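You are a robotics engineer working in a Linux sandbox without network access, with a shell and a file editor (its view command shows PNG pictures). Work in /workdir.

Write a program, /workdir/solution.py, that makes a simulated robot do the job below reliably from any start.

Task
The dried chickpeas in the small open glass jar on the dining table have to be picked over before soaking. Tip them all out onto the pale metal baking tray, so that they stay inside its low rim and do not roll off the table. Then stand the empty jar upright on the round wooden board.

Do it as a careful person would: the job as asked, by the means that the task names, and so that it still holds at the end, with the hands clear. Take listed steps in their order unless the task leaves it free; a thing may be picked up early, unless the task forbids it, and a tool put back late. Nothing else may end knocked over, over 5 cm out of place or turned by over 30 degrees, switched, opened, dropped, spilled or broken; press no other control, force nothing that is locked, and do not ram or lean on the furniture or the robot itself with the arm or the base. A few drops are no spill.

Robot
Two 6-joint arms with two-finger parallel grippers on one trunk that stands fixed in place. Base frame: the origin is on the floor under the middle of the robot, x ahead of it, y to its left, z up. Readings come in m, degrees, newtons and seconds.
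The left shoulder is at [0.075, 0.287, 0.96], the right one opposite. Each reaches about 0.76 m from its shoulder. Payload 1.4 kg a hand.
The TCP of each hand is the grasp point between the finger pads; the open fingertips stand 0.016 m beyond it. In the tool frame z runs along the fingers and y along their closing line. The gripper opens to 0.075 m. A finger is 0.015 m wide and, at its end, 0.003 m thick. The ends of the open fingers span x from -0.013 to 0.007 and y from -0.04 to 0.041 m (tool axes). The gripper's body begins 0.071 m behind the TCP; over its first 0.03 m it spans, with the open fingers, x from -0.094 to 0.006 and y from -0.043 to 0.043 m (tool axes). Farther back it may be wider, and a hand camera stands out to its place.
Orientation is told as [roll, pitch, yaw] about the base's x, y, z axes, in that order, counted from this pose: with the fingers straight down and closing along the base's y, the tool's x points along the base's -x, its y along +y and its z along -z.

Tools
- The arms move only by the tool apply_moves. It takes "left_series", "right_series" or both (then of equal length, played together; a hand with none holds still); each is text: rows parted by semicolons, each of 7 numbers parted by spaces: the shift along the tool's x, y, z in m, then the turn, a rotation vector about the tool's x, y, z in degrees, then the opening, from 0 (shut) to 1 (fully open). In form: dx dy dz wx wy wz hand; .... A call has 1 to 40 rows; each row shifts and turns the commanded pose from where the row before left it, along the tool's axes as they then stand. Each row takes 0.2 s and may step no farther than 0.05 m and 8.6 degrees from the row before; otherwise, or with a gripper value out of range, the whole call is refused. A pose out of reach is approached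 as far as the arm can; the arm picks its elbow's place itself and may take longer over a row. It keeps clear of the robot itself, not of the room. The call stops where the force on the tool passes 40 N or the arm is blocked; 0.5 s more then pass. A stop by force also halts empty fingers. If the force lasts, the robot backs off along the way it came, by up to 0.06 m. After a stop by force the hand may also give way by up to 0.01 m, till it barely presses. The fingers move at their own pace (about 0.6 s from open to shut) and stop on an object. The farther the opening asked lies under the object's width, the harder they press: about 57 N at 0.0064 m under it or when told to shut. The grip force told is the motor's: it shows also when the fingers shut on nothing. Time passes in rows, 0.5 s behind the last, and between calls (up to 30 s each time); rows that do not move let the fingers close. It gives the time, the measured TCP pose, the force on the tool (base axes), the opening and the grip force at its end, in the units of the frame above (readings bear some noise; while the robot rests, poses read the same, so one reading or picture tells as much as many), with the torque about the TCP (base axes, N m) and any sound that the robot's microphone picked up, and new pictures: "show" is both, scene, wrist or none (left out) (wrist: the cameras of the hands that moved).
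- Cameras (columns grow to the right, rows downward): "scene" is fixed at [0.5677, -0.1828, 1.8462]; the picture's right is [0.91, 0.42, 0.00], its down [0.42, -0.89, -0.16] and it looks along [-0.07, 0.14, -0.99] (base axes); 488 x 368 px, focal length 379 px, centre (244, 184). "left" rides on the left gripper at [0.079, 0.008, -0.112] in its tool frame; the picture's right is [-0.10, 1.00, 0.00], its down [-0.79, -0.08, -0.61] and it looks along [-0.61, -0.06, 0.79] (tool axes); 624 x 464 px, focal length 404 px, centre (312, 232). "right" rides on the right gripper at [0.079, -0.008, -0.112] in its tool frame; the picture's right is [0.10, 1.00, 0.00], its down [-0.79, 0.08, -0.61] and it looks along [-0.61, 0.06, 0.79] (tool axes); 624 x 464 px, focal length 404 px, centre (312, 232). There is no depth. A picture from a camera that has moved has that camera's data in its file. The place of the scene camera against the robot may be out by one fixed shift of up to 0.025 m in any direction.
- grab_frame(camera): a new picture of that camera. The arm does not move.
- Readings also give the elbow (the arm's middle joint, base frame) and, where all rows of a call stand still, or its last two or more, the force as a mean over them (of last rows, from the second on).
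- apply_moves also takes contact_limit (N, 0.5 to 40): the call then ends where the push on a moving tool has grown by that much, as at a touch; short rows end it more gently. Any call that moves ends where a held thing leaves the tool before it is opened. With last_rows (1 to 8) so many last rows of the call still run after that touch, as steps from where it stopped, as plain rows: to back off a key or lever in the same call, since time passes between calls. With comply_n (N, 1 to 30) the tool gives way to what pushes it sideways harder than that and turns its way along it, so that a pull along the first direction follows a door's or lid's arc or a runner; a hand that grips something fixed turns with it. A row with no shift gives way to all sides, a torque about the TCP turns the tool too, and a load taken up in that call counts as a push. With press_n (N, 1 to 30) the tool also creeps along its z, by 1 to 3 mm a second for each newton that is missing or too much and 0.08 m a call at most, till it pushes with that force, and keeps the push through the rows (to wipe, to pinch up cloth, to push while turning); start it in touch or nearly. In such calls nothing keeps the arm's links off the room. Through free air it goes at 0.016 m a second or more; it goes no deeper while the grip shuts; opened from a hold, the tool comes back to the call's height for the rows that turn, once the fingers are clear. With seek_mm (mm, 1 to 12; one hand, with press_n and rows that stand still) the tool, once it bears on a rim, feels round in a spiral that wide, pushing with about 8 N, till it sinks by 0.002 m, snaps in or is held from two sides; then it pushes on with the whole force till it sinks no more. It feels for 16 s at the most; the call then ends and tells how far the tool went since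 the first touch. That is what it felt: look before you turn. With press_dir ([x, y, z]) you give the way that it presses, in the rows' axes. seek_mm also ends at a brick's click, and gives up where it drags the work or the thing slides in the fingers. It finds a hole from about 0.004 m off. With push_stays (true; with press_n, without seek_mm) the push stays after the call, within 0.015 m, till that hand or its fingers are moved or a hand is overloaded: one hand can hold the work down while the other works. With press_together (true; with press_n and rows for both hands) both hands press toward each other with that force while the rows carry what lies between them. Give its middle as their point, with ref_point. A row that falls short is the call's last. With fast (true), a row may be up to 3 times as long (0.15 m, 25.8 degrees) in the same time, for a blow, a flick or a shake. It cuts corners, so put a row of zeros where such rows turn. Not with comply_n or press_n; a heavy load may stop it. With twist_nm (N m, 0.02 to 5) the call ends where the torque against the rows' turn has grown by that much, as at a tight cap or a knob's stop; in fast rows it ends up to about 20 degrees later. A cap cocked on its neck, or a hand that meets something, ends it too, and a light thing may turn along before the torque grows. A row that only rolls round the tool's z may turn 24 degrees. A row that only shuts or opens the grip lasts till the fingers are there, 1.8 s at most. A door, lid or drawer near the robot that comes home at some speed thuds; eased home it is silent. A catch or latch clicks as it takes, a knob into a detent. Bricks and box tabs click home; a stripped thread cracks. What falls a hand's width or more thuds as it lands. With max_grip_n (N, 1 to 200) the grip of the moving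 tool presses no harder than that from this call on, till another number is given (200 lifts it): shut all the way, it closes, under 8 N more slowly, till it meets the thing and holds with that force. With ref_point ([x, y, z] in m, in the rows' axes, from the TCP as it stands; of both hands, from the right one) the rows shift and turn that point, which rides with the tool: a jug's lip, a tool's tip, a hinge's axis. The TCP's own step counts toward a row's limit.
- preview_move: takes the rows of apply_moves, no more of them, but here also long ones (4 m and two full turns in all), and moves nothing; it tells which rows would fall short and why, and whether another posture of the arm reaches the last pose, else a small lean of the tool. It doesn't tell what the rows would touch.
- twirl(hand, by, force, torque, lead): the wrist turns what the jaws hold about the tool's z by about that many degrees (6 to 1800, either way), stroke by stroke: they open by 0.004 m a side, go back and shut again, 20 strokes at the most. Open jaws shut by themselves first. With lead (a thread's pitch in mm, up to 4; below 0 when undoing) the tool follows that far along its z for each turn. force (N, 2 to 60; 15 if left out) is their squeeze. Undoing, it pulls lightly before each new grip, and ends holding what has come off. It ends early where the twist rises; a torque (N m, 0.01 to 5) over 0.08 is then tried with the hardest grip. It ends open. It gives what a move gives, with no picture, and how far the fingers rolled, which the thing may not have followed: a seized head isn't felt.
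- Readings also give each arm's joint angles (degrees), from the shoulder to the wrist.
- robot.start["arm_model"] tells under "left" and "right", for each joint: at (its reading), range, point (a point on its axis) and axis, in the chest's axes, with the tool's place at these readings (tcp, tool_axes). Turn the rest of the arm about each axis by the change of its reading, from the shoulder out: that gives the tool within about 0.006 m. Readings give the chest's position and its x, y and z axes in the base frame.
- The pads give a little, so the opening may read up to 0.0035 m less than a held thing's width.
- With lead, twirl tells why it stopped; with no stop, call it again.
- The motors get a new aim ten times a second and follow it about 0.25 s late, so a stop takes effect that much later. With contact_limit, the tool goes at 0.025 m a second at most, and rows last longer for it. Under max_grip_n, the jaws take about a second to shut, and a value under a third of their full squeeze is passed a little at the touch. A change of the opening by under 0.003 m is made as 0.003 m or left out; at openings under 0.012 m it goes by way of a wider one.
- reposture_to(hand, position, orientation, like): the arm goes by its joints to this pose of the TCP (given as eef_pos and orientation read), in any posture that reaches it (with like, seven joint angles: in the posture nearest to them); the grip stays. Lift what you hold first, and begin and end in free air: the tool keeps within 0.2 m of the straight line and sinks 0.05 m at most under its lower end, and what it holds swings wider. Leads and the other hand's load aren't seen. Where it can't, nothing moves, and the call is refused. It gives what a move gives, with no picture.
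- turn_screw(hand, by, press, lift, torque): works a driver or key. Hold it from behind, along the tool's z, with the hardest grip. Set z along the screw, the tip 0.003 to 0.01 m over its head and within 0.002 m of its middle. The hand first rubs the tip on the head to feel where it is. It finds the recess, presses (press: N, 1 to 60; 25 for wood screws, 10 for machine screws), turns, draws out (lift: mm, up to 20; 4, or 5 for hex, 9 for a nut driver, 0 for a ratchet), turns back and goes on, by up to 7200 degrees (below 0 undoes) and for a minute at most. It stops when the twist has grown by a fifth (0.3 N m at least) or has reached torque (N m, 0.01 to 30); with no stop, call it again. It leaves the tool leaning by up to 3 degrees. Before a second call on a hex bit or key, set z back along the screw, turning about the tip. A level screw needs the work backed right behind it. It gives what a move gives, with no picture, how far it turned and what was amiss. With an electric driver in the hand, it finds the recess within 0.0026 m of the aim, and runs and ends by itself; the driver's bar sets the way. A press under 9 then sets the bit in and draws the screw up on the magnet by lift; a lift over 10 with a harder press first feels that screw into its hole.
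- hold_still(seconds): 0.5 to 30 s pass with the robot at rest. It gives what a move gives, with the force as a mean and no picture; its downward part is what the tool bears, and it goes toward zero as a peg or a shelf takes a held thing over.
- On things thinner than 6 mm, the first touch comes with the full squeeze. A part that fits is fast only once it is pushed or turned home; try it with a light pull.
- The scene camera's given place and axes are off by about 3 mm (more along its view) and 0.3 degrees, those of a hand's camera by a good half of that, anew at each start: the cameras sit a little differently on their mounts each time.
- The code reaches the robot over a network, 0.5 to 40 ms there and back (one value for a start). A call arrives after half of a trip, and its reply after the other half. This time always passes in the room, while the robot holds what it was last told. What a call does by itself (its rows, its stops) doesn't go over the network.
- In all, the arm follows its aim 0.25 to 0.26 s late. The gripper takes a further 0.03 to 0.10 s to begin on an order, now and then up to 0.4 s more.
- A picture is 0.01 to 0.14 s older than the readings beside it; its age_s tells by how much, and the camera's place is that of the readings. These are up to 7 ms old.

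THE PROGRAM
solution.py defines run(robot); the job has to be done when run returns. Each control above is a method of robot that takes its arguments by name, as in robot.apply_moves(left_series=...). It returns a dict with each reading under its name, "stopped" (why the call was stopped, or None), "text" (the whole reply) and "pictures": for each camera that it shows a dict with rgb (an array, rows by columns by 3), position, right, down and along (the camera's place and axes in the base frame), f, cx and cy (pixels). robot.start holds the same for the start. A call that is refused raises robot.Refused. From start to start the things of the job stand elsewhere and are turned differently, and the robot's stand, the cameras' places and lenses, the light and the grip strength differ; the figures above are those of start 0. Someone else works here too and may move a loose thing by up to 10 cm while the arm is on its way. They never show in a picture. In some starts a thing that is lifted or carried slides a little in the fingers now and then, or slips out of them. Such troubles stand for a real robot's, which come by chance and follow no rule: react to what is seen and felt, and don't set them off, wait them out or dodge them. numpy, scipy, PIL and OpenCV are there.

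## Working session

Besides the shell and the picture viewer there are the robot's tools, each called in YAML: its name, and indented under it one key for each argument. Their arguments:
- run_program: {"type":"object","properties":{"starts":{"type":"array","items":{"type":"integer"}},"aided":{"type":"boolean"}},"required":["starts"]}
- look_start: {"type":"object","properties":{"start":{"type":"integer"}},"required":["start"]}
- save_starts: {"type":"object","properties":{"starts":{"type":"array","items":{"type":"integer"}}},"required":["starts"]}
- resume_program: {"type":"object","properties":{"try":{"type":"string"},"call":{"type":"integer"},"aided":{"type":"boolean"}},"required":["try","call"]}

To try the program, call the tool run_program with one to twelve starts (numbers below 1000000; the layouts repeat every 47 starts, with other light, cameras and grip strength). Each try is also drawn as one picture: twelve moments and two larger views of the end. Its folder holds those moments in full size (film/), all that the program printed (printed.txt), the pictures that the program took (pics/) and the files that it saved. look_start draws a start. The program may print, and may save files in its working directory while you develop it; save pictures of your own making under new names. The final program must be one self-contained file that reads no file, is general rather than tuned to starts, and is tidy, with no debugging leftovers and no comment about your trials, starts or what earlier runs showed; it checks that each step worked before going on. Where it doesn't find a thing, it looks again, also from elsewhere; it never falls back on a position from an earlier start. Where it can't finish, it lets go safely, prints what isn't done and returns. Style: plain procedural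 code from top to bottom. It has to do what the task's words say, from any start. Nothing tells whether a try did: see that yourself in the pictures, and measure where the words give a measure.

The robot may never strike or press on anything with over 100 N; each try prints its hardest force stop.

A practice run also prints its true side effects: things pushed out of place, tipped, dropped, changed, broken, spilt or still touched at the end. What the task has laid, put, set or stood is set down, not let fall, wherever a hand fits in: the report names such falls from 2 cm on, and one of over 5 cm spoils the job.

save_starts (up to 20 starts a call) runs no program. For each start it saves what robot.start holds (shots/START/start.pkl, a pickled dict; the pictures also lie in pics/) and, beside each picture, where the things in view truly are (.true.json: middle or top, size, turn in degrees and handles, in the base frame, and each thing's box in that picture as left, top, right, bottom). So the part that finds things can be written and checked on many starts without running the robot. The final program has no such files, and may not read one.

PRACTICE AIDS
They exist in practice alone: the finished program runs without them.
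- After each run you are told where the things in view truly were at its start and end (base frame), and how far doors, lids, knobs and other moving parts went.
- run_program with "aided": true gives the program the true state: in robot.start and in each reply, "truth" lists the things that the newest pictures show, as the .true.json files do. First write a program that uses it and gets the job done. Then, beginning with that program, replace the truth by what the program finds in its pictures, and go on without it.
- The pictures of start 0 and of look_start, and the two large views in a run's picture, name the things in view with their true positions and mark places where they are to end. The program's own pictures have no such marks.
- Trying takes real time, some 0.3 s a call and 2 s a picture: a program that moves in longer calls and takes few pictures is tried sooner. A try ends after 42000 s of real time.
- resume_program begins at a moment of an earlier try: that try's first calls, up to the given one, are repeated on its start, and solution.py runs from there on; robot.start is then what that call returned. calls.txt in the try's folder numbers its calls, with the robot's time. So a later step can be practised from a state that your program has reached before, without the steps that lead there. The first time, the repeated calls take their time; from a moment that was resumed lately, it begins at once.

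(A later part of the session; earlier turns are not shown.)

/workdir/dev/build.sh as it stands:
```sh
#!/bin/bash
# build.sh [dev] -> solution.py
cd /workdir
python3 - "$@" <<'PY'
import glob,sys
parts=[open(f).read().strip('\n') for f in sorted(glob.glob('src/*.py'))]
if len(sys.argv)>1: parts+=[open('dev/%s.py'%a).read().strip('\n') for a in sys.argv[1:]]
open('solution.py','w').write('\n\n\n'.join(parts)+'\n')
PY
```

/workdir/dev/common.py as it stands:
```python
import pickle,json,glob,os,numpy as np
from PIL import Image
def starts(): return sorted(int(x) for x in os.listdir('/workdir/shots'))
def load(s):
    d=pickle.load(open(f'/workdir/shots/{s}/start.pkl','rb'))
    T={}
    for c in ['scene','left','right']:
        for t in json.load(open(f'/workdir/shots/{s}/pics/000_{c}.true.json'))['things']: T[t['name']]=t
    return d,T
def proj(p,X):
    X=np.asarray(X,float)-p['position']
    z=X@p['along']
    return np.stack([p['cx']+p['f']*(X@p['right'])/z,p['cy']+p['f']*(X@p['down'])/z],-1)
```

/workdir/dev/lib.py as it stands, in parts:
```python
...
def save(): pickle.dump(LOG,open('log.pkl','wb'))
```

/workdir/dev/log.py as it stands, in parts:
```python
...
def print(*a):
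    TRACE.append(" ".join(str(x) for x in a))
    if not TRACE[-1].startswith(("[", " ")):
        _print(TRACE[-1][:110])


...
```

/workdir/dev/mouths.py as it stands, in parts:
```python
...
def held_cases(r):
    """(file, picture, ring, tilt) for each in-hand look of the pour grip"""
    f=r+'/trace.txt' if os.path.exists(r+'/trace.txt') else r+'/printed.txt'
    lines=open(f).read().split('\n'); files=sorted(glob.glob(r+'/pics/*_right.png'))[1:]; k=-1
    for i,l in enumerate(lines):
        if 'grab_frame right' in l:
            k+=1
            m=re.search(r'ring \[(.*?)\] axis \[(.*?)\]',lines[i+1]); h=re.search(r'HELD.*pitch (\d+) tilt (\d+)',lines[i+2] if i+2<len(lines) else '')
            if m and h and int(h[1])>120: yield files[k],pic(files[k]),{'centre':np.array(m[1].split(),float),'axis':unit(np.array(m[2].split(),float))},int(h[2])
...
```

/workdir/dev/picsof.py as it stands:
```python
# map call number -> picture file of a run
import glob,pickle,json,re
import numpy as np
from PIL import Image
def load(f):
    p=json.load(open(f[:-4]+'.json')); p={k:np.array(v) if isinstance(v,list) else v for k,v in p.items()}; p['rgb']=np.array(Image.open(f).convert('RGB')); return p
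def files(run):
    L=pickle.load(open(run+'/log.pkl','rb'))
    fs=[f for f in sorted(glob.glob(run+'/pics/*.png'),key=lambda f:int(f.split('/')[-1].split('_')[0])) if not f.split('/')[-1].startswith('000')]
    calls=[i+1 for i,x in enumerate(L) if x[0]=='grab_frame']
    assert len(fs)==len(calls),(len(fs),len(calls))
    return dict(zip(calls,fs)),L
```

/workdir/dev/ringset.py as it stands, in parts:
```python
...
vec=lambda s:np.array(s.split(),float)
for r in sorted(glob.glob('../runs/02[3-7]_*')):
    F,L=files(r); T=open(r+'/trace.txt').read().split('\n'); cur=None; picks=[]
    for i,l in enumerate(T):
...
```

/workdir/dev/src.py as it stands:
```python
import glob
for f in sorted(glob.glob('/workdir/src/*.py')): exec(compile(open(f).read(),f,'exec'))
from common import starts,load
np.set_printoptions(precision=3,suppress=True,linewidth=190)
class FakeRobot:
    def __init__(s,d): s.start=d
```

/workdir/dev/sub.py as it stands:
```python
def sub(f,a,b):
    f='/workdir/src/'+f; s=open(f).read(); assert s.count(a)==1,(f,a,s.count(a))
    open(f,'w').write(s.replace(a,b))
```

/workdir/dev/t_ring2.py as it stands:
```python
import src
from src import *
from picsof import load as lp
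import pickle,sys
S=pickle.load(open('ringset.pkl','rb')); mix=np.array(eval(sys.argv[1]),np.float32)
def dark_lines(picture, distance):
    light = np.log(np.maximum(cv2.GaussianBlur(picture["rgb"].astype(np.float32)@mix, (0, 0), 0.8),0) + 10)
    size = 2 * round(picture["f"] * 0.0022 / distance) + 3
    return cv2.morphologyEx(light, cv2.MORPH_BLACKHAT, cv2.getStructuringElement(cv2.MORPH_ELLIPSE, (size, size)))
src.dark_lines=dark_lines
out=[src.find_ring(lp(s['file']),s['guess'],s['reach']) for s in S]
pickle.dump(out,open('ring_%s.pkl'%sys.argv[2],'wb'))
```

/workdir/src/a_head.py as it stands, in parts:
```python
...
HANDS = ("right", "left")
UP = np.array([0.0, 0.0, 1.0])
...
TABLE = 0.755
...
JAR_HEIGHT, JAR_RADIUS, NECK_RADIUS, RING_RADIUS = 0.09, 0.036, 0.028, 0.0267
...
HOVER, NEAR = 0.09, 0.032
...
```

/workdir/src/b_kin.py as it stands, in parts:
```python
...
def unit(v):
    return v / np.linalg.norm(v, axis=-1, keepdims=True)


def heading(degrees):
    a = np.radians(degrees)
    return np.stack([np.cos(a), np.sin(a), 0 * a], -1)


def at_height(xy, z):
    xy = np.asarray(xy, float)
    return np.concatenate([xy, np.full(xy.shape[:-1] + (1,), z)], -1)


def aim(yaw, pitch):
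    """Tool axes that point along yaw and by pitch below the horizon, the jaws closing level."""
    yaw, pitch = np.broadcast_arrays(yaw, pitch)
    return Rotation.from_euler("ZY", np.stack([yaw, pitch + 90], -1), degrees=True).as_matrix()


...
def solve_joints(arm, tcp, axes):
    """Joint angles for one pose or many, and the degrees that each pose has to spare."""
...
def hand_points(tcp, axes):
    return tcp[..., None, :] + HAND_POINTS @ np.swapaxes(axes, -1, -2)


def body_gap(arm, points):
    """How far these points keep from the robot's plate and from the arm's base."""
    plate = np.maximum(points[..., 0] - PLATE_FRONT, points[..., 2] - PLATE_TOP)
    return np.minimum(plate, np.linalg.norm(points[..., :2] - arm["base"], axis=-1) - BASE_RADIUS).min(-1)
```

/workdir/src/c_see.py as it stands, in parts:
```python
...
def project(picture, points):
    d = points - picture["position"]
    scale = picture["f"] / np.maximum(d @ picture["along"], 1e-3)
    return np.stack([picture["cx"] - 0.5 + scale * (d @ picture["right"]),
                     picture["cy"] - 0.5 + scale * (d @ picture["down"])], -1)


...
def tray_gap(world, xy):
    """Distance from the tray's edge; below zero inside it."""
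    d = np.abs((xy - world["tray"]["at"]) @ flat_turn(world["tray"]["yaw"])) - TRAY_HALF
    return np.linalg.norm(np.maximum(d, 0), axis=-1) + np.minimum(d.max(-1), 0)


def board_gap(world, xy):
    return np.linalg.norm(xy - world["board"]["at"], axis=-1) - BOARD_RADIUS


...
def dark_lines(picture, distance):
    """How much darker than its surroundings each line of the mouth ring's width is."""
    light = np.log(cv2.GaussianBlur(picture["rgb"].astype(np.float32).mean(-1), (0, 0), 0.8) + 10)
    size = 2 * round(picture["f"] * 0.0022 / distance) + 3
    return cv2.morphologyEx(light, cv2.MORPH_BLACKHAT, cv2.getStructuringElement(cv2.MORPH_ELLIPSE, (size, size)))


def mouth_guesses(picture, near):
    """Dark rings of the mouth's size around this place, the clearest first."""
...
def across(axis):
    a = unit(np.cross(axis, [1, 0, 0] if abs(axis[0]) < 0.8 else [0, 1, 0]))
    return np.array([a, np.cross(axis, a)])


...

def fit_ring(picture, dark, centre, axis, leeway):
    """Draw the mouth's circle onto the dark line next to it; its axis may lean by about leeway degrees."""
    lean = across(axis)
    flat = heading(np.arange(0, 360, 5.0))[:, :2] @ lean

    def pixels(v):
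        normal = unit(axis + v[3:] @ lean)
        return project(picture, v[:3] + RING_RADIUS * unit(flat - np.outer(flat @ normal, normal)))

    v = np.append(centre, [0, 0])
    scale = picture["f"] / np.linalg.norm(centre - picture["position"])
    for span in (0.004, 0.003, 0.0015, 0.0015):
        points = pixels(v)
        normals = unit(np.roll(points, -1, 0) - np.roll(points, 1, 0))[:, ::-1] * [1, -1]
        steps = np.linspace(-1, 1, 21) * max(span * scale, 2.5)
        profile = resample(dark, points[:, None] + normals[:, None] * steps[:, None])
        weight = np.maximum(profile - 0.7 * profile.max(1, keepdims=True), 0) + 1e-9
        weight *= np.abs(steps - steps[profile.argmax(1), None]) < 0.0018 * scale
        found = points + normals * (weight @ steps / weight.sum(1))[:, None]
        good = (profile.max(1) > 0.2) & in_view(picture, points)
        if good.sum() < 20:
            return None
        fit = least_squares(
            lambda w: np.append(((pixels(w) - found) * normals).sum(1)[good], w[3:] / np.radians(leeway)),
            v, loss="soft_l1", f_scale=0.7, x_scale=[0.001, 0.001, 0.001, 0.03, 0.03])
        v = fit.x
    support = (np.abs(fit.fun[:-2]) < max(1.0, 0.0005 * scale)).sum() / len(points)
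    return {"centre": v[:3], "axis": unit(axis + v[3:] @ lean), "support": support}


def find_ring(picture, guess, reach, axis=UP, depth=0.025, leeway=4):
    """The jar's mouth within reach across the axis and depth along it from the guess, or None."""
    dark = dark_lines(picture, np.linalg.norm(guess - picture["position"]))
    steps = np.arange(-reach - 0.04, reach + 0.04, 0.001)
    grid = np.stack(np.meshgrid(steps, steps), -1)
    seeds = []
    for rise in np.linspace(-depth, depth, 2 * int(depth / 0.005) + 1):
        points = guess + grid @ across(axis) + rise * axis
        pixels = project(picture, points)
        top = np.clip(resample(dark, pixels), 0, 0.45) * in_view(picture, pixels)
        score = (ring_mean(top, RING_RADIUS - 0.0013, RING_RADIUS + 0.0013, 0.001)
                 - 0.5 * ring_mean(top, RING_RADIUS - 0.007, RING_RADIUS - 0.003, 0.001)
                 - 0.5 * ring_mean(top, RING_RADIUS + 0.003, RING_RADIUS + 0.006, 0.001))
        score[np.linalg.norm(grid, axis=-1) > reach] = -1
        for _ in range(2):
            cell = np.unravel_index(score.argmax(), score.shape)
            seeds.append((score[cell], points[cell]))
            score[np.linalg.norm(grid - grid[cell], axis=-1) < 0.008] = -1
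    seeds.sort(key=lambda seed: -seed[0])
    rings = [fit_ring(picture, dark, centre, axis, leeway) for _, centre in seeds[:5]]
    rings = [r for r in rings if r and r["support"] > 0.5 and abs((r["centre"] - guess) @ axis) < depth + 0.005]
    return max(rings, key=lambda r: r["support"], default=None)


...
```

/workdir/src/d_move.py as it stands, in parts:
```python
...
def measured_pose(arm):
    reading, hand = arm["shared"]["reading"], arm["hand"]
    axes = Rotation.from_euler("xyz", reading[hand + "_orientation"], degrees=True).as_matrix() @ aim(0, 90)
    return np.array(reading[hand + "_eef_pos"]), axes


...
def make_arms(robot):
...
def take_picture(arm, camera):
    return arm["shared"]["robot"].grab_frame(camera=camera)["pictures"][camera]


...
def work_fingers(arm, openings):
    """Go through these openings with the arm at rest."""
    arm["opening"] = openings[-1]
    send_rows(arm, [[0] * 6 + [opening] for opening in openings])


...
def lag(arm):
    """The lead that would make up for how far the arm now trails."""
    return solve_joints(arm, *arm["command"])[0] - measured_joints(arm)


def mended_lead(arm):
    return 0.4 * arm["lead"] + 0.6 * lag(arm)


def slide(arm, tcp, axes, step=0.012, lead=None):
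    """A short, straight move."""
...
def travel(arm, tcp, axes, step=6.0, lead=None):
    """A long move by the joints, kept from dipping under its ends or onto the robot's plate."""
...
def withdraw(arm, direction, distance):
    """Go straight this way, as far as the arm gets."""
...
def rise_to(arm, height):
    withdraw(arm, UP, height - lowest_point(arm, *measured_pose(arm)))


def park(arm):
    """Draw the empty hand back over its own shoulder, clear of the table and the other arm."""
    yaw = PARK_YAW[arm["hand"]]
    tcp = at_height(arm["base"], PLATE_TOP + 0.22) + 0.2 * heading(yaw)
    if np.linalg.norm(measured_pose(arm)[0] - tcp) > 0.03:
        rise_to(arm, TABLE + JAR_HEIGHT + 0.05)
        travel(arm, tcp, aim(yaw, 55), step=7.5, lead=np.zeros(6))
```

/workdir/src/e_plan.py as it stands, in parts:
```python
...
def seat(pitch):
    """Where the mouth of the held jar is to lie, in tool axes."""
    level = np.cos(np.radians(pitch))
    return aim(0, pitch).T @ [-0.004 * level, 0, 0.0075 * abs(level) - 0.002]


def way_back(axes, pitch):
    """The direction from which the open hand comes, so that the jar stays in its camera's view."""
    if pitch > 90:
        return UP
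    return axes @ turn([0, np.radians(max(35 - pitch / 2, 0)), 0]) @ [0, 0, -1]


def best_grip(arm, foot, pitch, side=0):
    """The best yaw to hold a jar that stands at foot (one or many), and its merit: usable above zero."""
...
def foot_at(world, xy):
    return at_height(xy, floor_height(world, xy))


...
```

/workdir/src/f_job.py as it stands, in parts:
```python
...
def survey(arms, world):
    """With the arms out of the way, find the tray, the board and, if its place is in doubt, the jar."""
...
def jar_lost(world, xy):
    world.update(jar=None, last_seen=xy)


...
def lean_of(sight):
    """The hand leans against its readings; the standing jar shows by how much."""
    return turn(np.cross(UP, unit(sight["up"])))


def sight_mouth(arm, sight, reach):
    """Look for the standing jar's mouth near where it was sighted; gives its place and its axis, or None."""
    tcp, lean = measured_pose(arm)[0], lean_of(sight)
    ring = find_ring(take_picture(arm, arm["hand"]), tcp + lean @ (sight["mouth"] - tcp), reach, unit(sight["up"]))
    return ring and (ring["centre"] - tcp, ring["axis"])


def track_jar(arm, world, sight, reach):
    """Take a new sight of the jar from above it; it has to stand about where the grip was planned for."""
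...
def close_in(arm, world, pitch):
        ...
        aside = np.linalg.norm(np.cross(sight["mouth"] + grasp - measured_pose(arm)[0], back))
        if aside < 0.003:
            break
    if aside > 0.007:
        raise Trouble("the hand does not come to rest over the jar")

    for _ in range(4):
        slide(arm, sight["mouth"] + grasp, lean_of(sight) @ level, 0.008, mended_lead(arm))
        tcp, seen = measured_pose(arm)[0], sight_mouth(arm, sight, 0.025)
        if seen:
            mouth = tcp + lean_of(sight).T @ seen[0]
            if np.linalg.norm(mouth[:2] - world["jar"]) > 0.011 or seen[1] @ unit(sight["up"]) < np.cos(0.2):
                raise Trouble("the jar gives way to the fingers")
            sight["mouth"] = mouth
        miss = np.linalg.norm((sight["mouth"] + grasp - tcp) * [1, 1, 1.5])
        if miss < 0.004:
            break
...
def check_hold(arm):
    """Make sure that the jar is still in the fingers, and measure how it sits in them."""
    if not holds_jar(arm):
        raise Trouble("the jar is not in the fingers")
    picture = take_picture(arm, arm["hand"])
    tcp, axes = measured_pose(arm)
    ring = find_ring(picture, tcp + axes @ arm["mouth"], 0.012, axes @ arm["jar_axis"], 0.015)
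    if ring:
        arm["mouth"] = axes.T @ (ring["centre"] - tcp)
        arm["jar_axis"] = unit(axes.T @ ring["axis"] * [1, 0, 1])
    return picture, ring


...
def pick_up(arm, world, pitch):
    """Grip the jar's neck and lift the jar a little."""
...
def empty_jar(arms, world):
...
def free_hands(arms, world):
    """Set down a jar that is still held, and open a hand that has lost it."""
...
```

```bash
cd /workdir/dev && export OMP_NUM_THREADS=1 OPENBLAS_NUM_THREADS=1; python3 t_ring2.py "[1.8,0,-.8]" c & python3 t_ring2.py "[1.9,-.6,-.3]" d; wait; python3 t_ring3.py c d; cat t_scene_ring.py t_guess.py
```

```text
== c
152 hover  n 75 none 0 dist med 5.0 max 16.1 axis med 1.3 >6: 5 >10: 1 sup mean 0.94 min 0.69 | unref n 8 found 4 (old 3) weak 0
152 near   n 75 none 0 dist med 2.3 max 7.9 axis med 0.9 >6: 0 >10: 0 sup mean 0.98 min 0.89 | unref n 2 found 2 (old 1) weak 1
70+ hover  n 44 none 0 dist med 4.8 max 9.3 axis med 0.6 >6: 0 >10: 0 sup mean 0.97 min 0.82 | unref n 76 found 31 (old 34) weak 2
70+ near   n 44 none 0 dist med 2.2 max 4.7 axis med 0.3 >6: 0 >10: 0 sup mean 0.95 min 0.79 | unref n 29 found 21 (old 21) weak 1
flat hover n 32 none 0 dist med 5.2 max 11.6 axis med 0.5 >6: 0 >10: 0 sup mean 0.90 min 0.60 | unref n 30 found 18 (old 15) weak 5
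flat near  n 32 none 0 dist med 2.5 max 8.8 axis med 0.3 >6: 0 >10: 0 sup mean 0.81 min 0.58 | unref n 13 found 9 (old 7) weak 3
== d
152 hover  n 75 none 0 dist med 5.0 max 16.1 axis med 1.4 >6: 6 >10: 2 sup mean 0.93 min 0.68 | unref n 8 found 4 (old 3) weak 0
152 near   n 75 none 0 dist med 2.3 max 7.9 axis med 1.0 >6: 0 >10: 0 sup mean 0.97 min 0.88 | unref n 2 found 2 (old 1) weak 1
70+ hover  n 44 none 0 dist med 4.8 max 9.3 axis med 0.6 >6: 0 >10: 0 sup mean 0.97 min 0.82 | unref n 76 found 32 (old 34) weak 3
70+ near   n 44 none 0 dist med 2.2 max 4.7 axis med 0.3 >6: 0 >10: 0 sup mean 0.95 min 0.79 | unref n 29 found 21 (old 21) weak 1
flat hover n 32 none 0 dist med 5.2 max 11.6 axis med 0.4 >6: 0 >10: 0 sup mean 0.90 min 0.61 | unref n 30 found 17 (old 15) weak 4
flat near  n 32 none 0 dist med 2.4 max 8.8 axis med 0.3 >6: 0 >10: 0 sup mean 0.81 min 0.60 | unref n 13 found 9 (old 7) weak 4
from scenes import *
import time
def ring_guesses(picture, world, near, reach=0.2):
    dark = np.clip(dark_lines(picture, 1.0), 0, 0.2)
    steps = np.arange(-reach - 0.04, reach + 0.04, 0.002)
    grid = near + np.stack(np.meshgrid(steps, steps), -1)
    top = resample(dark, project(picture, at_height(grid, TABLE + JAR_HEIGHT)))
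    n=17; y,x=np.mgrid[-n:n+1,-n:n+1]*.002; rad=np.hypot(x,y); ang=np.arctan2(y,x)
    sect=[]
    for a in np.arange(8)*np.pi/4:
        w=(np.cos(ang-a)>np.cos(np.pi/8))
        on=w*(np.abs(rad-RING_RADIUS)<.0016); off=w*((np.abs(rad-RING_RADIUS+.007)<.002)|(np.abs(rad-RING_RADIUS-.006)<.0015))
        sect.append(cv2.filter2D(top,-1,(on/on.sum()-.7*off/off.sum()).astype(np.float32)))
    score=np.sort(sect,0)[:6].mean(0)
    score[np.linalg.norm(grid-near,axis=-1)>reach]=-1
    out=[]
    for _ in range(3):
        c=np.unravel_index(score.argmax(),score.shape); out.append((score[c],grid[c])); score[np.linalg.norm(grid-grid[c],axis=-1)<.06]=-1
    return out
for f,p,T in scene_cases(sorted(glob.glob('../runs/00[67]_*'))):
    world={k:find_flat_thing(p,k) for k in('tray','board')}
    c=np.array(T['jelly jar']['centre']); bias=world['tray']['at']-T['baking tray']['centre'][:2]
    G=ring_guesses(p,world,c[:2]+[.05,-.03])
    print(f[8:],c[2],' '.join('%.3f(%.0f)'%(s,1000*np.linalg.norm(g-bias-c[:2])) for s,g in G))
from src import *
import sys
for s in starts():
    d,T=load(s); pic=d['pictures']['scene']
    world={k:find_flat_thing(pic,k) for k in('tray','board')}
    jar=np.array(T['jelly jar']['centre'][:2])
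    G=pea_guesses(pic,world); M=mouth_guesses(pic,jar+[.04,.03])
    print(s,jar,'peas',[np.round(g-jar,2).tolist() for g in G],'mouth',[np.round(g-jar,2).tolist() for g in M])
```

```bash
cd /workdir/dev && cat > t_mouth2.py <<'E'
import src,glob,re
from src import *
from picsof import load as lp, files
cases=[]
for r in sorted(glob.glob('../runs/02[3-7]_*')):
    F,L=files(r); T=open(r+'/trace.txt').read().split('\n'); sc=None; st=None; emptied=False
    for i,l in enumerate(T):
        m=re.match(r'\[(\d+)\] grab_frame scene',l)
        if m: sc=F[int(m[1])]
        if 'PEAS False' in l: emptied=True
        if l.startswith(' == PICK'): st=sc
        m=re.match(r'\s+sight \[(.*?)\]',l)
        if m and st:
            if T[i-1].find('sup')>0 and float(T[i-1].split()[-1])>.75: cases.append((st,np.array(m[1].split(),float)[:2],emptied))
            st=None
    if 'Done' in open(r+'/printed.txt').read():
        m=[re.match(r' == SET \[(.*?)\]',l) for l in T]; m=[x for x in m if x][-1]; cases.append((sc,np.array(m[1].split(),float)[:2],'board'))
for mix in ([.333,.333,.333],[1,0,0],[1.6,0,-.6]):
    def dark_lines(picture, distance):
        light = np.log(np.maximum(cv2.GaussianBlur(picture["rgb"].astype(np.float32)@np.float32(mix), (0, 0), 0.8),0) + 10)
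        size = 2 * round(picture["f"] * 0.0022 / distance) + 3
        return cv2.morphologyEx(light, cv2.MORPH_BLACKHAT, cv2.getStructuringElement(cv2.MORPH_ELLIPSE, (size, size)))
    src.dark_lines=dark_lines
    import collections; C=collections.defaultdict(collections.Counter)
    for f,xy,e in cases:
        G=src.mouth_guesses(lp(f),xy+[.03,-.02]); k=[i for i,g in enumerate(G) if np.linalg.norm(g-xy)<.05]
        C[e]['rank %s'%(k[0] if k else None)]+=1; C[e]['extra']+=len(G)-len(k)
    print(mix,{k:dict(v) for k,v in C.items()})
E
python3 t_mouth2.py
```

```text
[0.333, 0.333, 0.333] {False: {'rank 0': 66, 'extra': 1, 'rank None': 8}, True: {'rank 0': 95, 'extra': 2, 'rank None': 2}, 'board': {'rank 0': 54, 'extra': 0}}
[1, 0, 0] {False: {'rank 0': 59, 'extra': 1, 'rank None': 15}, True: {'rank 0': 96, 'extra': 1, 'rank None': 1}, 'board': {'rank 0': 54, 'extra': 0}}
[1.6, 0, -0.6] {False: {'rank 0': 61, 'extra': 1, 'rank None': 13}, True: {'rank 0': 96, 'extra': 1, 'rank None': 1}, 'board': {'rank 0': 54, 'extra': 0}}
```

```bash
cd /workdir/dev && python3 - <<'E'
from sub import sub
sub('c_see.py','''    """How much darker than its surroundings each line of the mouth ring's width is."""
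    light = np.log(cv2.GaussianBlur(picture["rgb"].astype(np.float32).mean(-1), (0, 0), 0.8) + 10)
''','''    """How much darker or greyer than the wood and the peas around it each line of the mouth ring's width is."""
    warmth = np.maximum(picture["rgb"] @ np.float32([1.6, 0, -0.6]), 0)
    light = np.log(cv2.GaussianBlur(warmth, (0, 0), 0.8) + 10)
''')
sub('c_see.py','''def fit_ring(picture, dark, centre, axis, leeway):
    """Draw the mouth's circle onto the dark line next to it; its axis may lean by about leeway degrees."""''','''def fit_ring(picture, dark, centre, axis):
    """Draw the mouth's circle onto the dark line next to it, letting its axis lean as little as it must."""''')
sub('c_see.py','w[3:] / np.radians(leeway)),','w[3:] / 0.07),')
sub('c_see.py','''def find_ring(picture, guess, reach, axis=UP, depth=0.025, leeway=4):
    """The jar's mouth within reach across the axis and depth along it from the guess, or None."""''','''def find_ring(picture, guess, axis, reach, depth, lean):
    """The jar's mouth within reach across the axis, depth along it and lean degrees from the guess, or None."""''')
sub('c_see.py','''    rings = [fit_ring(picture, dark, centre, axis, leeway) for _, centre in seeds[:5]]
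    rings = [r for r in rings if r and r["support"] > 0.5 and abs((r["centre"] - guess) @ axis) < depth + 0.005]''','''    rings = [fit_ring(picture, dark, centre, axis) for _, centre in seeds[:5]]
    rings = [r for r in rings if r and r["support"] > 0.5 and abs((r["centre"] - guess) @ axis) < depth + 0.005
             and r["axis"] @ axis > np.cos(np.radians(lean))]''')
sub('f_job.py','''def sight_mouth(arm, sight, reach):''','''def sight_mouth(arm, sight, reach, lean=14):''')
sub('f_job.py','''    tcp, lean = measured_pose(arm)[0], lean_of(sight)
    ring = find_ring(take_picture(arm, arm["hand"]), tcp + lean @ (sight["mouth"] - tcp), reach, unit(sight["up"]))''','''    tcp = measured_pose(arm)[0]
    guess = tcp + lean_of(sight) @ (sight["mouth"] - tcp)
    ring = find_ring(take_picture(arm, arm["hand"]), guess, unit(sight["up"]), reach, 0.025, lean)''')
sub('f_job.py','sight_mouth(arm, sight, 0.025)','sight_mouth(arm, sight, 0.025, 30)')
sub('f_job.py','find_ring(picture, tcp + axes @ arm["mouth"], 0.012, axes @ arm["jar_axis"], 0.015)','find_ring(picture, tcp + axes @ arm["mouth"], axes @ arm["jar_axis"], 0.012, 0.015, 40)')
E
cat > topple.py <<'E'
# ---- development only: push the emptied jar over, then photograph it
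def knock_over(arms, world, theta):
    foot = foot_at(world, world["jar"])
    ends = np.array([foot - 0.06 * heading(theta), foot + 0.06 * heading(theta)])
    _, hand, pitch = max((best_grip(arms[h], ends, p)[1].min() * q, h, p) for h in HANDS for p, q in ((80.0, 1), (70.0, .8), (60.0, .6)))
    arm = arms[hand]
    level = aim(best_grip(arm, foot, pitch)[0], pitch)
    sight = {"mouth": foot + JAR_HEIGHT * UP, "up": 0.3 * UP, "planned": foot[:2]}
    travel(arm, sight["mouth"] + HOVER * way_back(level, pitch), level)
    track_jar(arm, world, sight, 0.12)
    work_fingers(arm, [0.05])
    m = sight["mouth"] - 0.016 * level[:, 2]
    slide(arm, m - 0.055 * heading(theta) + 0.03 * UP, level, lead=mended_lead(arm))
    slide(arm, m - 0.055 * heading(theta) - 0.016 * UP, level, lead=mended_lead(arm))
    slide(arm, m - 0.055 * heading(theta) - 0.016 * UP, level, lead=mended_lead(arm))
    slide(arm, m + 0.06 * heading(theta) - 0.016 * UP, level, step=0.02)
    rise_to(arm, TABLE + 0.13)
    work_fingers(arm, [1])
    jar_lost(world, sight["mouth"][:2])


def true_jar(arm):
    t = arm["shared"]["robot"].grab_frame(camera="scene")["truth"]
    t = t.get("things", t) if isinstance(t, dict) else t
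    j = next((x for x in t if "jar" in x["name"]), None)
    print("TRUTH", j)
    return j


def _run(robot):
    arms = make_arms(robot)
    world = {"jar": None, "last_seen": None, "stood": [], "table": [], "failed": [],
             "regrips": 0, "pours": 0, "seen_empty": False, "emptied": False, "placed": False}
    theta = float(robot.start["pictures"]["scene"]["rgb"].sum() % 360)
    for _ in range(10):
        try:
            free_hands(arms, world)
            survey(arms, world)
            if world["emptied"]:
                print("THETA", theta)
                knock_over(arms, world, theta)
                break
            empty_jar(arms, world)
        except Trouble as e:
            print("again", e)
    for arm in arms.values():
        park(arm)
    j = true_jar(arms["right"])
    if j is None or j["tilt"] < 60:
        return
    c = np.array(j["centre"])
    for arm in arms.values():
        out = np.degrees(np.arctan2(*(c[:2] - arm["base"])[::-1]))
        yaw = theta if np.cos(np.radians(theta - out)) > 0 else theta + 180
        done = False
        for pitch in (80, 70, 60):
            axes = aim(yaw, pitch)
            spots = [c - b * heading(yaw) + h * UP for b, h in ((0.07, 0.10), (0.04, 0.065), (-0.01, 0.06))]
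            if all(solve_joints(arm, p, axes)[1] > 2 and body_gap(arm, hand_points(p, axes)) > 0.02 for p in spots):
                for p in spots:
                    travel(arm, p, axes)
                    take_picture(arm, arm["hand"])
                done = True
                break
        park(arm)
E
cd .. && dev/build.sh log topple && python3 -c "import solution"
```

```text
(no output)
```

run_program:
  starts: [1,3,7,10,13,20]
  aided: true

```text
start 1: the program ran to its end; ended at 137 s after 102 calls; force stops 0; side effects: none; picture: runs/028_start1/film.png
truly, at the start (base frame, m): jelly jar middle [0.283, 0.061, 0.8], turned 63.0 degrees; baking tray middle [0.672, -0.078, 0.764], turned 45.0 degrees; round serving board middle [0.438, 0.269, 0.763], turned 45.0 degrees
truly, at the end (base frame, m): jelly jar middle [0.302, 0.138, 0.8], turned 51.0 degrees; baking tray middle [0.672, -0.078, 0.764], turned 45.0 degrees; round serving board middle [0.438, 0.269, 0.763], turned 45.0 degrees; wicker flower vase middle [0.436, 0.654, 0.919], turned 45.0 degrees
again the jar has slid to the fingertips
THETA 107.0
TRUTH {'name': 'jelly jar', 'centre': [0.302, 0.138, 0.8], 'size': [0.072, 0.072, 0.09], 'yaw': 51.0, 'tilt':

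start 3: the program ran to its end; ended at 101 s after 69 calls; force stops 0; side effects: none; picture: runs/028_start3/film.png
truly, at the start (base frame, m): jelly jar middle [0.368, 0.033, 0.8], turned 111.0 degrees; baking tray middle [0.707, -0.113, 0.764], turned 45.0 degrees; round serving board middle [0.474, 0.233, 0.763], turned 45.0 degrees
truly, at the end (base frame, m): jelly jar middle [0.51, -0.053, 0.8], turned 105.0 degrees; baking tray middle [0.707, -0.113, 0.764], turned 45.0 degrees; round serving board middle [0.474, 0.233, 0.763], turned 45.0 degrees; wicker flower vase middle [0.471, 0.618, 0.919], turned 45.0 degrees
THETA 325.0
TRUTH {'name': 'jelly jar', 'centre': [0.51, -0.053, 0.8], 'size': [0.072, 0.072, 0.09], 'yaw': 105.0, 'tilt':

start 7: the program ran to its end; ended at 135 s after 83 calls; force stops 0; side effects: none; picture: runs/028_start7/film.png
truly, at the start (base frame, m): jelly jar middle [0.443, -0.059, 0.8], turned 79.0 degrees; baking tray middle [0.707, -0.113, 0.764], turned 45.0 degrees; round serving board middle [0.474, 0.233, 0.763], turned 45.0 degrees
truly, at the end (base frame, m): jelly jar middle [0.483, -0.098, 0.8], turned 84.0 degrees; baking tray middle [0.708, -0.114, 0.764], turned 45.0 degrees; round serving board middle [0.474, 0.233, 0.763], turned 45.0 degrees; wicker flower vase middle [0.471, 0.618, 0.919], turned 45.0 degrees
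truly, parts that move: near table leaf slides from 0 (shut) to 300 (open) mm: 0 at the start, 0 to 0 on the way, 0 at the end
again the right arm was stopped: stopped in row 4 (right hand): the held thing left the tool; the commanded po
THETA 289.0
TRUTH {'name': 'jelly jar', 'centre': [0.483, -0.098, 0.8], 'size': [0.072, 0.072, 0.09], 'yaw': 84.0, 'tilt':

start 10: the program ran to its end; ended at 108 s after 69 calls; force stops 0; side effects: none; picture: runs/028_start10/film.png
truly, at the start (base frame, m): jelly jar middle [0.484, -0.07, 0.8], turned -56.0 degrees; baking tray middle [0.778, -0.113, 0.764], turned 45.0 degrees; round serving board middle [0.441, 0.183, 0.763], turned -132.0 degrees
truly, at the end (base frame, m): jelly jar middle [0.55, 0.007, 0.8], turned -36.0 degrees; baking tray middle [0.778, -0.113, 0.764], turned 45.0 degrees; round serving board middle [0.441, 0.183, 0.763], turned -132.0 degrees; wicker flower vase middle [0.542, 0.618, 0.919], turned 45.0 degrees
truly, parts that move: far table leaf slides from 0 (shut) to 300 (open) mm: 0 at the start, 0 to 0 on the way, 0 at the end
THETA 74.0
TRUTH {'name': 'jelly jar', 'centre': [0.55, 0.007, 0.8], 'size': [0.072, 0.072, 0.09], 'yaw': -36.0, 'tilt':

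start 13: the program ran to its end; ended at 106 s after 70 calls; force stops 0; side effects: none; picture: runs/028_start13/film.png
truly, at the start (base frame, m): jelly jar middle [0.389, 0.133, 0.8], turned -86.0 degrees; baking tray middle [0.57, -0.23, 0.764], turned 0.0 degrees; round serving board middle [0.65, 0.18, 0.763], turned 0.0 degrees
truly, at the end (base frame, m): jelly jar middle [0.48, -0.035, 0.8], turned -92.0 degrees; baking tray middle [0.57, -0.23, 0.764], turned 0.0 degrees; round serving board middle [0.65, 0.18, 0.763], turned 0.0 degrees
truly, parts that move: far table leaf slides from 0 (shut) to 300 (open) mm: 0 at the start, 0 to 0 on the way, 0 at the end; near table leaf slides from 0 (shut) to 300 (open) mm: 0 at the start, 0 to 0 on the way, 0 at the end
THETA 266.0
TRUTH {'name': 'jelly jar', 'centre': [0.48, -0.035, 0.8], 'size': [0.072, 0.072, 0.09], 'yaw': -92.0, 'tilt':

start 20: the program ran to its end; ended at 135 s after 97 calls; force stops 0; side effects: none; picture: runs/028_start20/film.png
truly, at the start (base frame, m): jelly jar middle [0.229, -0.196, 0.8], turned -144.0 degrees; baking tray middle [0.37, -0.58, 0.764], turned 0.0 degrees; round serving board middle [0.45, -0.17, 0.763], turned 0.0 degrees
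truly, at the end (base frame, m): jelly jar middle [0.26, -0.279, 0.8], turned -161.0 degrees; baking tray middle [0.37, -0.58, 0.764], turned 0.0 degrees; round serving board middle [0.45, -0.17, 0.763], turned 0.0 degrees
THETA 291.0
TRUTH {'name': 'jelly jar', 'centre': [0.26, -0.279, 0.8], 'size': [0.072, 0.072, 0.09], 'yaw': -161.0, 'tilt'
```

```bash
cd /workdir/dev && python3 - <<'E'
s=open('topple.py').read()
a=s.index('def knock_over'); b=s.index('def true_jar')
s=s[:a]+'''def lying_poses(arm, pitch, at, theta):
    lean = np.arange(-180, 180, 5.0)
    jar = Rotation.from_euler("ZYZ", np.stack([theta + 0 * lean, 70 + 0 * lean, -lean], 1), degrees=True).as_matrix()
    axis = aim(0, pitch).T @ UP
    axes = jar @ np.vstack([across(axis), axis])
    tcp = at_height(at, TABLE + 0.095) + 0.04 * heading(theta) - axes @ seat(pitch)
    pts = hand_points(tcp, axes)
    spare = np.minimum(solve_joints(arm, tcp, axes)[1], solve_joints(arm, tcp - 0.025 * UP, axes)[1])
    spare = np.minimum(np.minimum(spare, 500 * (body_gap(arm, pts) - 0.02)), 500 * (pts[..., 2].min(-1) - TABLE - 0.055))
    i = spare.argmax()
    return spare[i], tcp[i], axes[i]


def knock_over(arms, world, theta):
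    foot = foot_at(world, world["jar"])
    at = foot[:2] + 0.035 * heading(theta)[:2]
    if min(tray_gap(world, at), board_gap(world, at)) < 0.05 or at[0] < foot[0]:
        at = foot[:2] + [0.02, 0]
    _, hand, pitch = max((min(best_grip(arms[h], foot, p)[1], lying_poses(arms[h], p, at, theta)[0], 10) * q, h, p) for h in HANDS
                         for p, q in ((80.0, 1), (70.0, .8), (60.0, .6), (50.0, .4), (152.0, .7)))
    arm = arms[hand]
    pick_up(arm, world, pitch)
    m, tcp, axes = lying_poses(arm, pitch, at, theta)
    print("LAY", hand, pitch, m)
    travel(arm, tcp, axes)
    slide(arm, tcp - 0.025 * UP, axes, lead=lag(arm))
    with suppress(Trouble):
        work_fingers(arm, [0.74, 0.8, 0.9, 1, 1])
    withdraw(arm, -axes[:, 2], 0.04)
    rise_to(arm, TABLE + 0.13)
    jar_lost(world, foot[:2])


'''+s[b:]
s=s.replace('print("TRUTH", j)','print(" TRUTH", j)')
open('topple.py','w').write(s)
E
cd .. && dev/build.sh log topple && python3 -c "import solution"; cat runs/028_start1/trace.txt | grep -E "HELD|PICK|again"
```

```text
 == PICK right 152.0 [0.276 0.054]
   HELD mouth [-3.5  1.9  1. ] depth -3.6 pitch 156 tilt 3 true-read [-6.  1. -5.]
   HELD mouth [-4.6  2.4  1.7] depth -4.9 pitch 156 tilt 2 true-read [-7.  2.  1.]
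again the jar has slid to the fingertips
   HELD mouth [-8.3  1.5  2.9] depth -8.7 pitch 154 tilt 3 true-read [-6.  3. -6.]
 == PICK right 152.0 [0.3573 0.0291]
   HELD mouth [-4.5  1.6  0.8] depth -4.4 pitch 157 tilt 3 true-read [-5.  2. -5.]
   HELD mouth [-4.5  2.1  0.4] depth -4.3 pitch 157 tilt 3 true-read [-6.  2.  1.]
   HELD mouth [-3.1  0.6  0.1] depth -3.0 pitch 158 tilt 154 true-read [-13.   5.   4.]
   HELD mouth [-5.4  1.4  1. ] depth -5.2 pitch 149 tilt 3 true-read [-7.  2.  2.]
   HELD mouth [-5.2  1.6  0.3] depth -4.6 pitch 150 tilt 3 true-read [-5.  2. -5.]
```

run_program:
  starts: [1,3,7,10,13,20,6,31]
  aided: true

```text
start 1: the program ran to its end; ended at 137 s after 94 calls; force stops 0; side effects: empty jar tipped; picture: runs/029_start1/film.png
truly, at the start (base frame, m): jelly jar middle [0.283, 0.061, 0.8], turned 63.0 degrees; baking tray middle [0.672, -0.078, 0.764], turned 45.0 degrees; round serving board middle [0.438, 0.269, 0.763], turned 45.0 degrees
truly, at the end (base frame, m): jelly jar middle [0.36, 0.047, 0.79], turned -171.0 degrees; baking tray middle [0.672, -0.078, 0.764], turned 45.0 degrees; round serving board middle [0.438, 0.269, 0.763], turned 45.0 degrees; wicker flower vase middle [0.436, 0.654, 0.919], turned 45.0 degrees
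THETA 107.0
LAY left 152.0 9.140924081462467

start 3: the program ran to its end; ended at 142 s after 94 calls; force stops 0; side effects: empty jar tipped; picture: runs/029_start3/film.png
truly, at the start (base frame, m): jelly jar middle [0.368, 0.033, 0.8], turned 111.0 degrees; baking tray middle [0.707, -0.113, 0.764], turned 45.0 degrees; round serving board middle [0.474, 0.233, 0.763], turned 45.0 degrees
truly, at the end (base frame, m): jelly jar middle [0.468, -0.039, 0.79], turned 48.0 degrees; baking tray middle [0.707, -0.113, 0.764], turned 45.0 degrees; round serving board middle [0.474, 0.233, 0.763], turned 45.0 degrees; wicker flower vase middle [0.471, 0.618, 0.919], turned 45.0 degrees
THETA 325.0
LAY right 152.0 3.6985627550754714

start 7: the program ran to its end; ended at 184 s after 117 calls; force stops 0; side effects: empty jar tipped; picture: runs/029_start7/film.png
truly, at the start (base frame, m): jelly jar middle [0.443, -0.059, 0.8], turned 79.0 degrees; baking tray middle [0.707, -0.113, 0.764], turned 45.0 degrees; round serving board middle [0.474, 0.233, 0.763], turned 45.0 degrees
truly, at the end (base frame, m): jelly jar middle [0.465, -0.042, 0.79], turned 19.0 degrees; baking tray middle [0.707, -0.113, 0.764], turned 45.0 degrees; round serving board middle [0.474, 0.233, 0.763], turned 45.0 degrees; wicker flower vase middle [0.471, 0.618, 0.919], turned 45.0 degrees
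truly, parts that move: near table leaf slides from 0 (shut) to 300 (open) mm: 0 at the start, 0 to 0 on the way, 0 at the end
THETA 289.0
again the right arm was stopped: stopped in row 1 (right hand): the held thing left the tool; the commanded po
THETA 289.0
LAY right 152.0 9.140924081462467

start 10: the program ran to its end; ended at 175 s after 116 calls; force stops 0; side effects: empty jar tipped; picture: runs/029_start10/film.png
truly, at the start (base frame, m): jelly jar middle [0.484, -0.07, 0.8], turned -56.0 degrees; baking tray middle [0.778, -0.113, 0.764], turned 45.0 degrees; round serving board middle [0.441, 0.183, 0.763], turned -132.0 degrees
truly, at the end (base frame, m): jelly jar middle [0.482, 0.003, 0.794], turned 35.0 degrees; baking tray middle [0.778, -0.113, 0.764], turned 45.0 degrees; round serving board middle [0.441, 0.183, 0.763], turned -131.0 degrees; wicker flower vase middle [0.542, 0.618, 0.919], turned 45.0 degrees
truly, parts that move: far table leaf slides from 0 (shut) to 300 (open) mm: 0 at the start, 0 to 0 on the way, 0 at the end
again the right arm was stopped: stopped in row 1 (right hand): the held thing left the tool; the commanded po
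THETA 74.0
LAY left 60.0 9.418746160419625

start 13: the program ran to its end; ended at 145 s after 97 calls; force stops 0; side effects: empty jar tipped; picture: runs/029_start13/film.png
truly, at the start (base frame, m): jelly jar middle [0.389, 0.133, 0.8], turned -86.0 degrees; baking tray middle [0.57, -0.23, 0.764], turned 0.0 degrees; round serving board middle [0.65, 0.18, 0.763], turned 0.0 degrees
truly, at the end (base frame, m): jelly jar middle [0.447, -0.001, 0.79], turned 171.0 degrees; baking tray middle [0.57, -0.23, 0.764], turned 0.0 degrees; round serving board middle [0.65, 0.18, 0.763], turned 0.0 degrees
truly, parts that move: far table leaf slides from 0 (shut) to 300 (open) mm: 0 at the start, 0 to 0 on the way, 0 at the end; near table leaf slides from 0 (shut) to 300 (open) mm: 0 at the start, 0 to 0 on the way, 0 at the end
THETA 266.0
LAY right 152.0 9.140924081462467

start 20: the program ran to its end; ended at 155 s after 115 calls; force stops 0; side effects: empty jar tipped; picture: runs/029_start20/film.png
truly, at the start (base frame, m): jelly jar middle [0.229, -0.196, 0.8], turned -144.0 degrees; baking tray middle [0.37, -0.58, 0.764], turned 0.0 degrees; round serving board middle [0.45, -0.17, 0.763], turned 0.0 degrees
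truly, at the end (base frame, m): jelly jar middle [0.311, -0.39, 0.79], turned -160.0 degrees; baking tray middle [0.37, -0.58, 0.764], turned 0.0 degrees; round serving board middle [0.45, -0.17, 0.763], turned 0.0 degrees
THETA 291.0
LAY right 60.0 6.811064117153606

start 6: the program ran to its end; ended at 144 s after 95 calls; force stops 0; side effects: empty jar tipped; picture: runs/029_start6/film.png
truly, at the start (base frame, m): jelly jar middle [0.407, 0.014, 0.8], turned 101.0 degrees; baking tray middle [0.742, -0.078, 0.764], turned 45.0 degrees; round serving board middle [0.509, 0.269, 0.763], turned 45.0 degrees
truly, at the end (base frame, m): jelly jar middle [0.456, 0.03, 0.79], turned 19.0 degrees; baking tray middle [0.742, -0.078, 0.764], turned 45.0 degrees; round serving board middle [0.509, 0.269, 0.763], turned 45.0 degrees; wicker flower vase middle [0.506, 0.653, 0.919], turned 45.0 degrees
truly, parts that move: far table leaf slides from 0 (shut) to 300 (open) mm: 0 at the start, 0 to 0 on the way, 0 at the end
THETA 106.0
LAY left 152.0 9.140924081462467

start 31: the program ran to its end; ended at 310 s after 209 calls; force stops 0; side effects: empty jar tipped; picture: runs/029_start31/film.png
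truly, at the start (base frame, m): jelly jar middle [0.339, -0.042, 0.8], turned -11.0 degrees; baking tray middle [0.672, -0.149, 0.764], turned 45.0 degrees; round serving board middle [0.438, 0.198, 0.763], turned 45.0 degrees; far table leaf middle [0.343, 0.399, 0.72], slid to 0.0 (shut 0.0, open 0.3); wicker flower vase middle [0.436, 0.583, 0.919], turned 45.0 degrees
truly, at the end (base frame, m): jelly jar middle [0.527, 0.006, 0.79], turned -56.0 degrees; baking tray middle [0.672, -0.149, 0.764], turned 45.0 degrees; round serving board middle [0.438, 0.198, 0.763], turned 45.0 degrees; wicker flower vase middle [0.436, 0.583, 0.919], turned 45.0 degrees
truly, parts that move: far table leaf slides from 0 (shut) to 300 (open) mm: 0 at the start, 0 to 0 on the way, 0 at the end
again the jar has slid to the fingertips
again the jar has slid to the fingertips
again the right arm was stopped: stopped in row 1 (right hand): the held thing left the tool; the commanded po
again the right arm was stopped: stopped in row 6 (right hand): the held thing left the tool; the commanded po
again the jar is not where it was expected
again the jar is not where it was expected
again the jar is not where it was expected
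again the jar is not where it was expected
again the jar is not where it was expected
```

```bash
cd /workdir/dev && grep -h TRUTH ../runs/029_*/trace.txt; grep -E "PICK|HELD|STOPPED|again|SET" ../runs/029_start31/trace.txt | cut -c1-150 | head -30; cat > v_ly.py <<'E'
from src import *
from picsof import load as lp, files
import glob,re,sys
from PIL import Image,ImageDraw
runs=sys.argv[1:]
W=Image.new('RGB',(7*220,len(runs)*220))
for i,r in enumerate(runs):
    F,L=files(r); T=open(r+'/trace.txt').read().split('\n'); k=[j for j,l in enumerate(T) if 'TRUTH' in l][-1]
    c0=int(re.match(r'\[(\d+)',T[k-1])[1]); cen=np.array(eval(T[k][7:])['centre'])
    for j,c in enumerate([c for c in sorted(F) if c>=c0][:7]):
        p=lp(F[c]); x,y=project(p,cen); h=0.085*p['f']/((cen-p['position'])@p['along'])
        W.paste(Image.fromarray(p['rgb']).crop((int(x-h),int(y-h),int(x+h),int(y+h))).resize((220,220),Image.BICUBIC),(j*220,i*220))
W.save('../pics/a1.png')
E
python3 v_ly.py ../runs/029_start{1,3,7,10,13,20,6}
```

```text
 TRUTH {'name': 'jelly jar', 'centre': [0.36, 0.047, 0.79], 'size': [0.072, 0.072, 0.09], 'yaw': -171.0, 'tilt': 92, 'foot_top_z': [0.743, 0.836]}
 TRUTH {'name': 'jelly jar', 'centre': [0.482, 0.003, 0.794], 'size': [0.072, 0.072, 0.09], 'yaw': 35.0, 'tilt': 86, 'foot_top_z': [0.753, 0.835]}
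 TRUTH {'name': 'jelly jar', 'centre': [0.447, -0.001, 0.79], 'size': [0.072, 0.072, 0.09], 'yaw': 171.0, 'tilt': 91, 'foot_top_z': [0.738, 0.841]}
 TRUTH {'name': 'jelly jar', 'centre': [0.311, -0.39, 0.79], 'size': [0.072, 0.072, 0.09], 'yaw': -160.0, 'tilt': 92, 'foot_top_z': [0.752, 0.827]}
 TRUTH {'name': 'jelly jar', 'centre': [0.468, -0.039, 0.79], 'size': [0.072, 0.072, 0.09], 'yaw': 48.0, 'tilt': 92, 'foot_top_z': [0.743, 0.836]}
 TRUTH {'name': 'jelly jar', 'centre': [0.527, 0.006, 0.79], 'size': [0.072, 0.072, 0.09], 'yaw': -56.0, 'tilt': 91, 'foot_top_z': [0.738, 0.841]}
 TRUTH {'name': 'jelly jar', 'centre': [0.456, 0.03, 0.79], 'size': [0.072, 0.072, 0.09], 'yaw': 19.0, 'tilt': 92, 'foot_top_z': [0.743, 0.836]}
 TRUTH {'name': 'jelly jar', 'centre': [0.465, -0.042, 0.79], 'size': [0.072, 0.072, 0.09], 'yaw': 19.0, 'tilt': 91, 'foot_top_z': [0.738, 0.841]}
 == PICK right 152.0 [ 0.324 -0.034]
[12]  t 19.0 right x4 at [ 0.3395 -0.0395  0.8446] w 0.0580 gf 0 F [-0.2, 0.4, 0.2] STOPPED stopped in row 4 (right hand): the held thing left the too
[13]  t 19.9 right x1 at [ 0.3397 -0.0395  0.8443] w 0.0580 gf 0 F [1.0, 0.7, 0.9] STOPPED stopped in row 1 (right hand): the held thing left the tool
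   HELD mouth [-3.5  1.5  0.9] depth -3.5 pitch 155 tilt 4 true-read [0. 0. 0.]
   HELD mouth [-7.9  1.4  4.7] depth -9.1 pitch 152 tilt 2 true-read [ 0.  5. -1.]
again the jar has slid to the fingertips
 == SET [ 0.368 -0.038  0.755]
   HELD mouth [-7.2  0.7  4.7] depth -8.5 pitch 152 tilt 4 true-read [ 2.  2. -1.]
 == PICK right 152.0 [ 0.3725 -0.0327]
   HELD mouth [-6.7  1.3 -0.1] depth -6.0 pitch 154 tilt 4 true-read [2. 1. 0.]
again the jar has slid to the fingertips
 == SET [ 0.368 -0.038  0.755]
   HELD mouth [-6.5  1.   0.2] depth -6.0 pitch 154 tilt 4 true-read [1. 3. 1.]
 == PICK right 152.0 [ 0.3737 -0.0374]
[84]  t 96.8 right x1 at [ 0.3725 -0.0306  0.8801] w 0.0000 gf 41 F [-0.4, -0.2, -1.6] STOPPED stopped in row 1 (right hand): the held thing left the 
again the right arm was stopped: stopped in row 1 (right hand): the held thing left the tool; the commanded pose is now the measured one
 == PICK right 152.0 [ 0.356 -0.026]
[98]  t 116.3 right x4 at [ 0.3716 -0.0347  0.8434] w 0.0585 gf 1 F [2.3, -0.1, 1.3] STOPPED stopped in row 4 (right hand): the held thing left the to
[99]  t 117.3 right x1 at [ 0.3712 -0.0344  0.844 ] w 0.0582 gf 1 F [0.6, 0.4, -0.3] STOPPED stopped in row 1 (right hand): the held thing left the to
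   HELD mouth [-4.5  1.   0.8] depth -4.4 pitch 156 tilt 5 true-read [3. 1. 1.]
   HELD mouth [-5.3  1.4  1.3] depth -5.3 pitch 156 tilt 3 true-read [ 0.  5. -1.]
   HELD mouth [-5.4  0.6 -0.1] depth -4.1 pitch 139 tilt 136 true-read [ 0.  2. -9.]
   HELD mouth [-5.5  0.8 -0.1] depth -4.1 pitch 139 tilt 136 true-read [ 1. -1. -9.]
   HELD mouth [-5.6  0.6 -0.2] depth -4.1 pitch 139 tilt 136 true-read [ 2. -0. -9.]
   HELD mouth [-8.8  1.2 -0.7] depth -5.8 pitch 136 tilt 16 true-read [ 0. 13.  3.]
 == SET [ 0.368 -0.038  0.755]
   HELD mouth [-8.9  0.5 -0.1] depth -6.3 pitch 135 tilt 3 true-read [-2.  8.  3.]
 == PICK right 152.0 [ 0.3638 -0.0152]
[163]  t 207.3 right x4 at [ 0.3628 -0.0109  0.8447] w 0.0585 gf 0 F [2.1, 0.3, 1.6] STOPPED stopped in row 4 (right hand): the held thing left the to
   HELD mouth [-3.   1.7  1.6] depth -3.4 pitch 155 tilt 3 true-read [1. 0. 0.]
```

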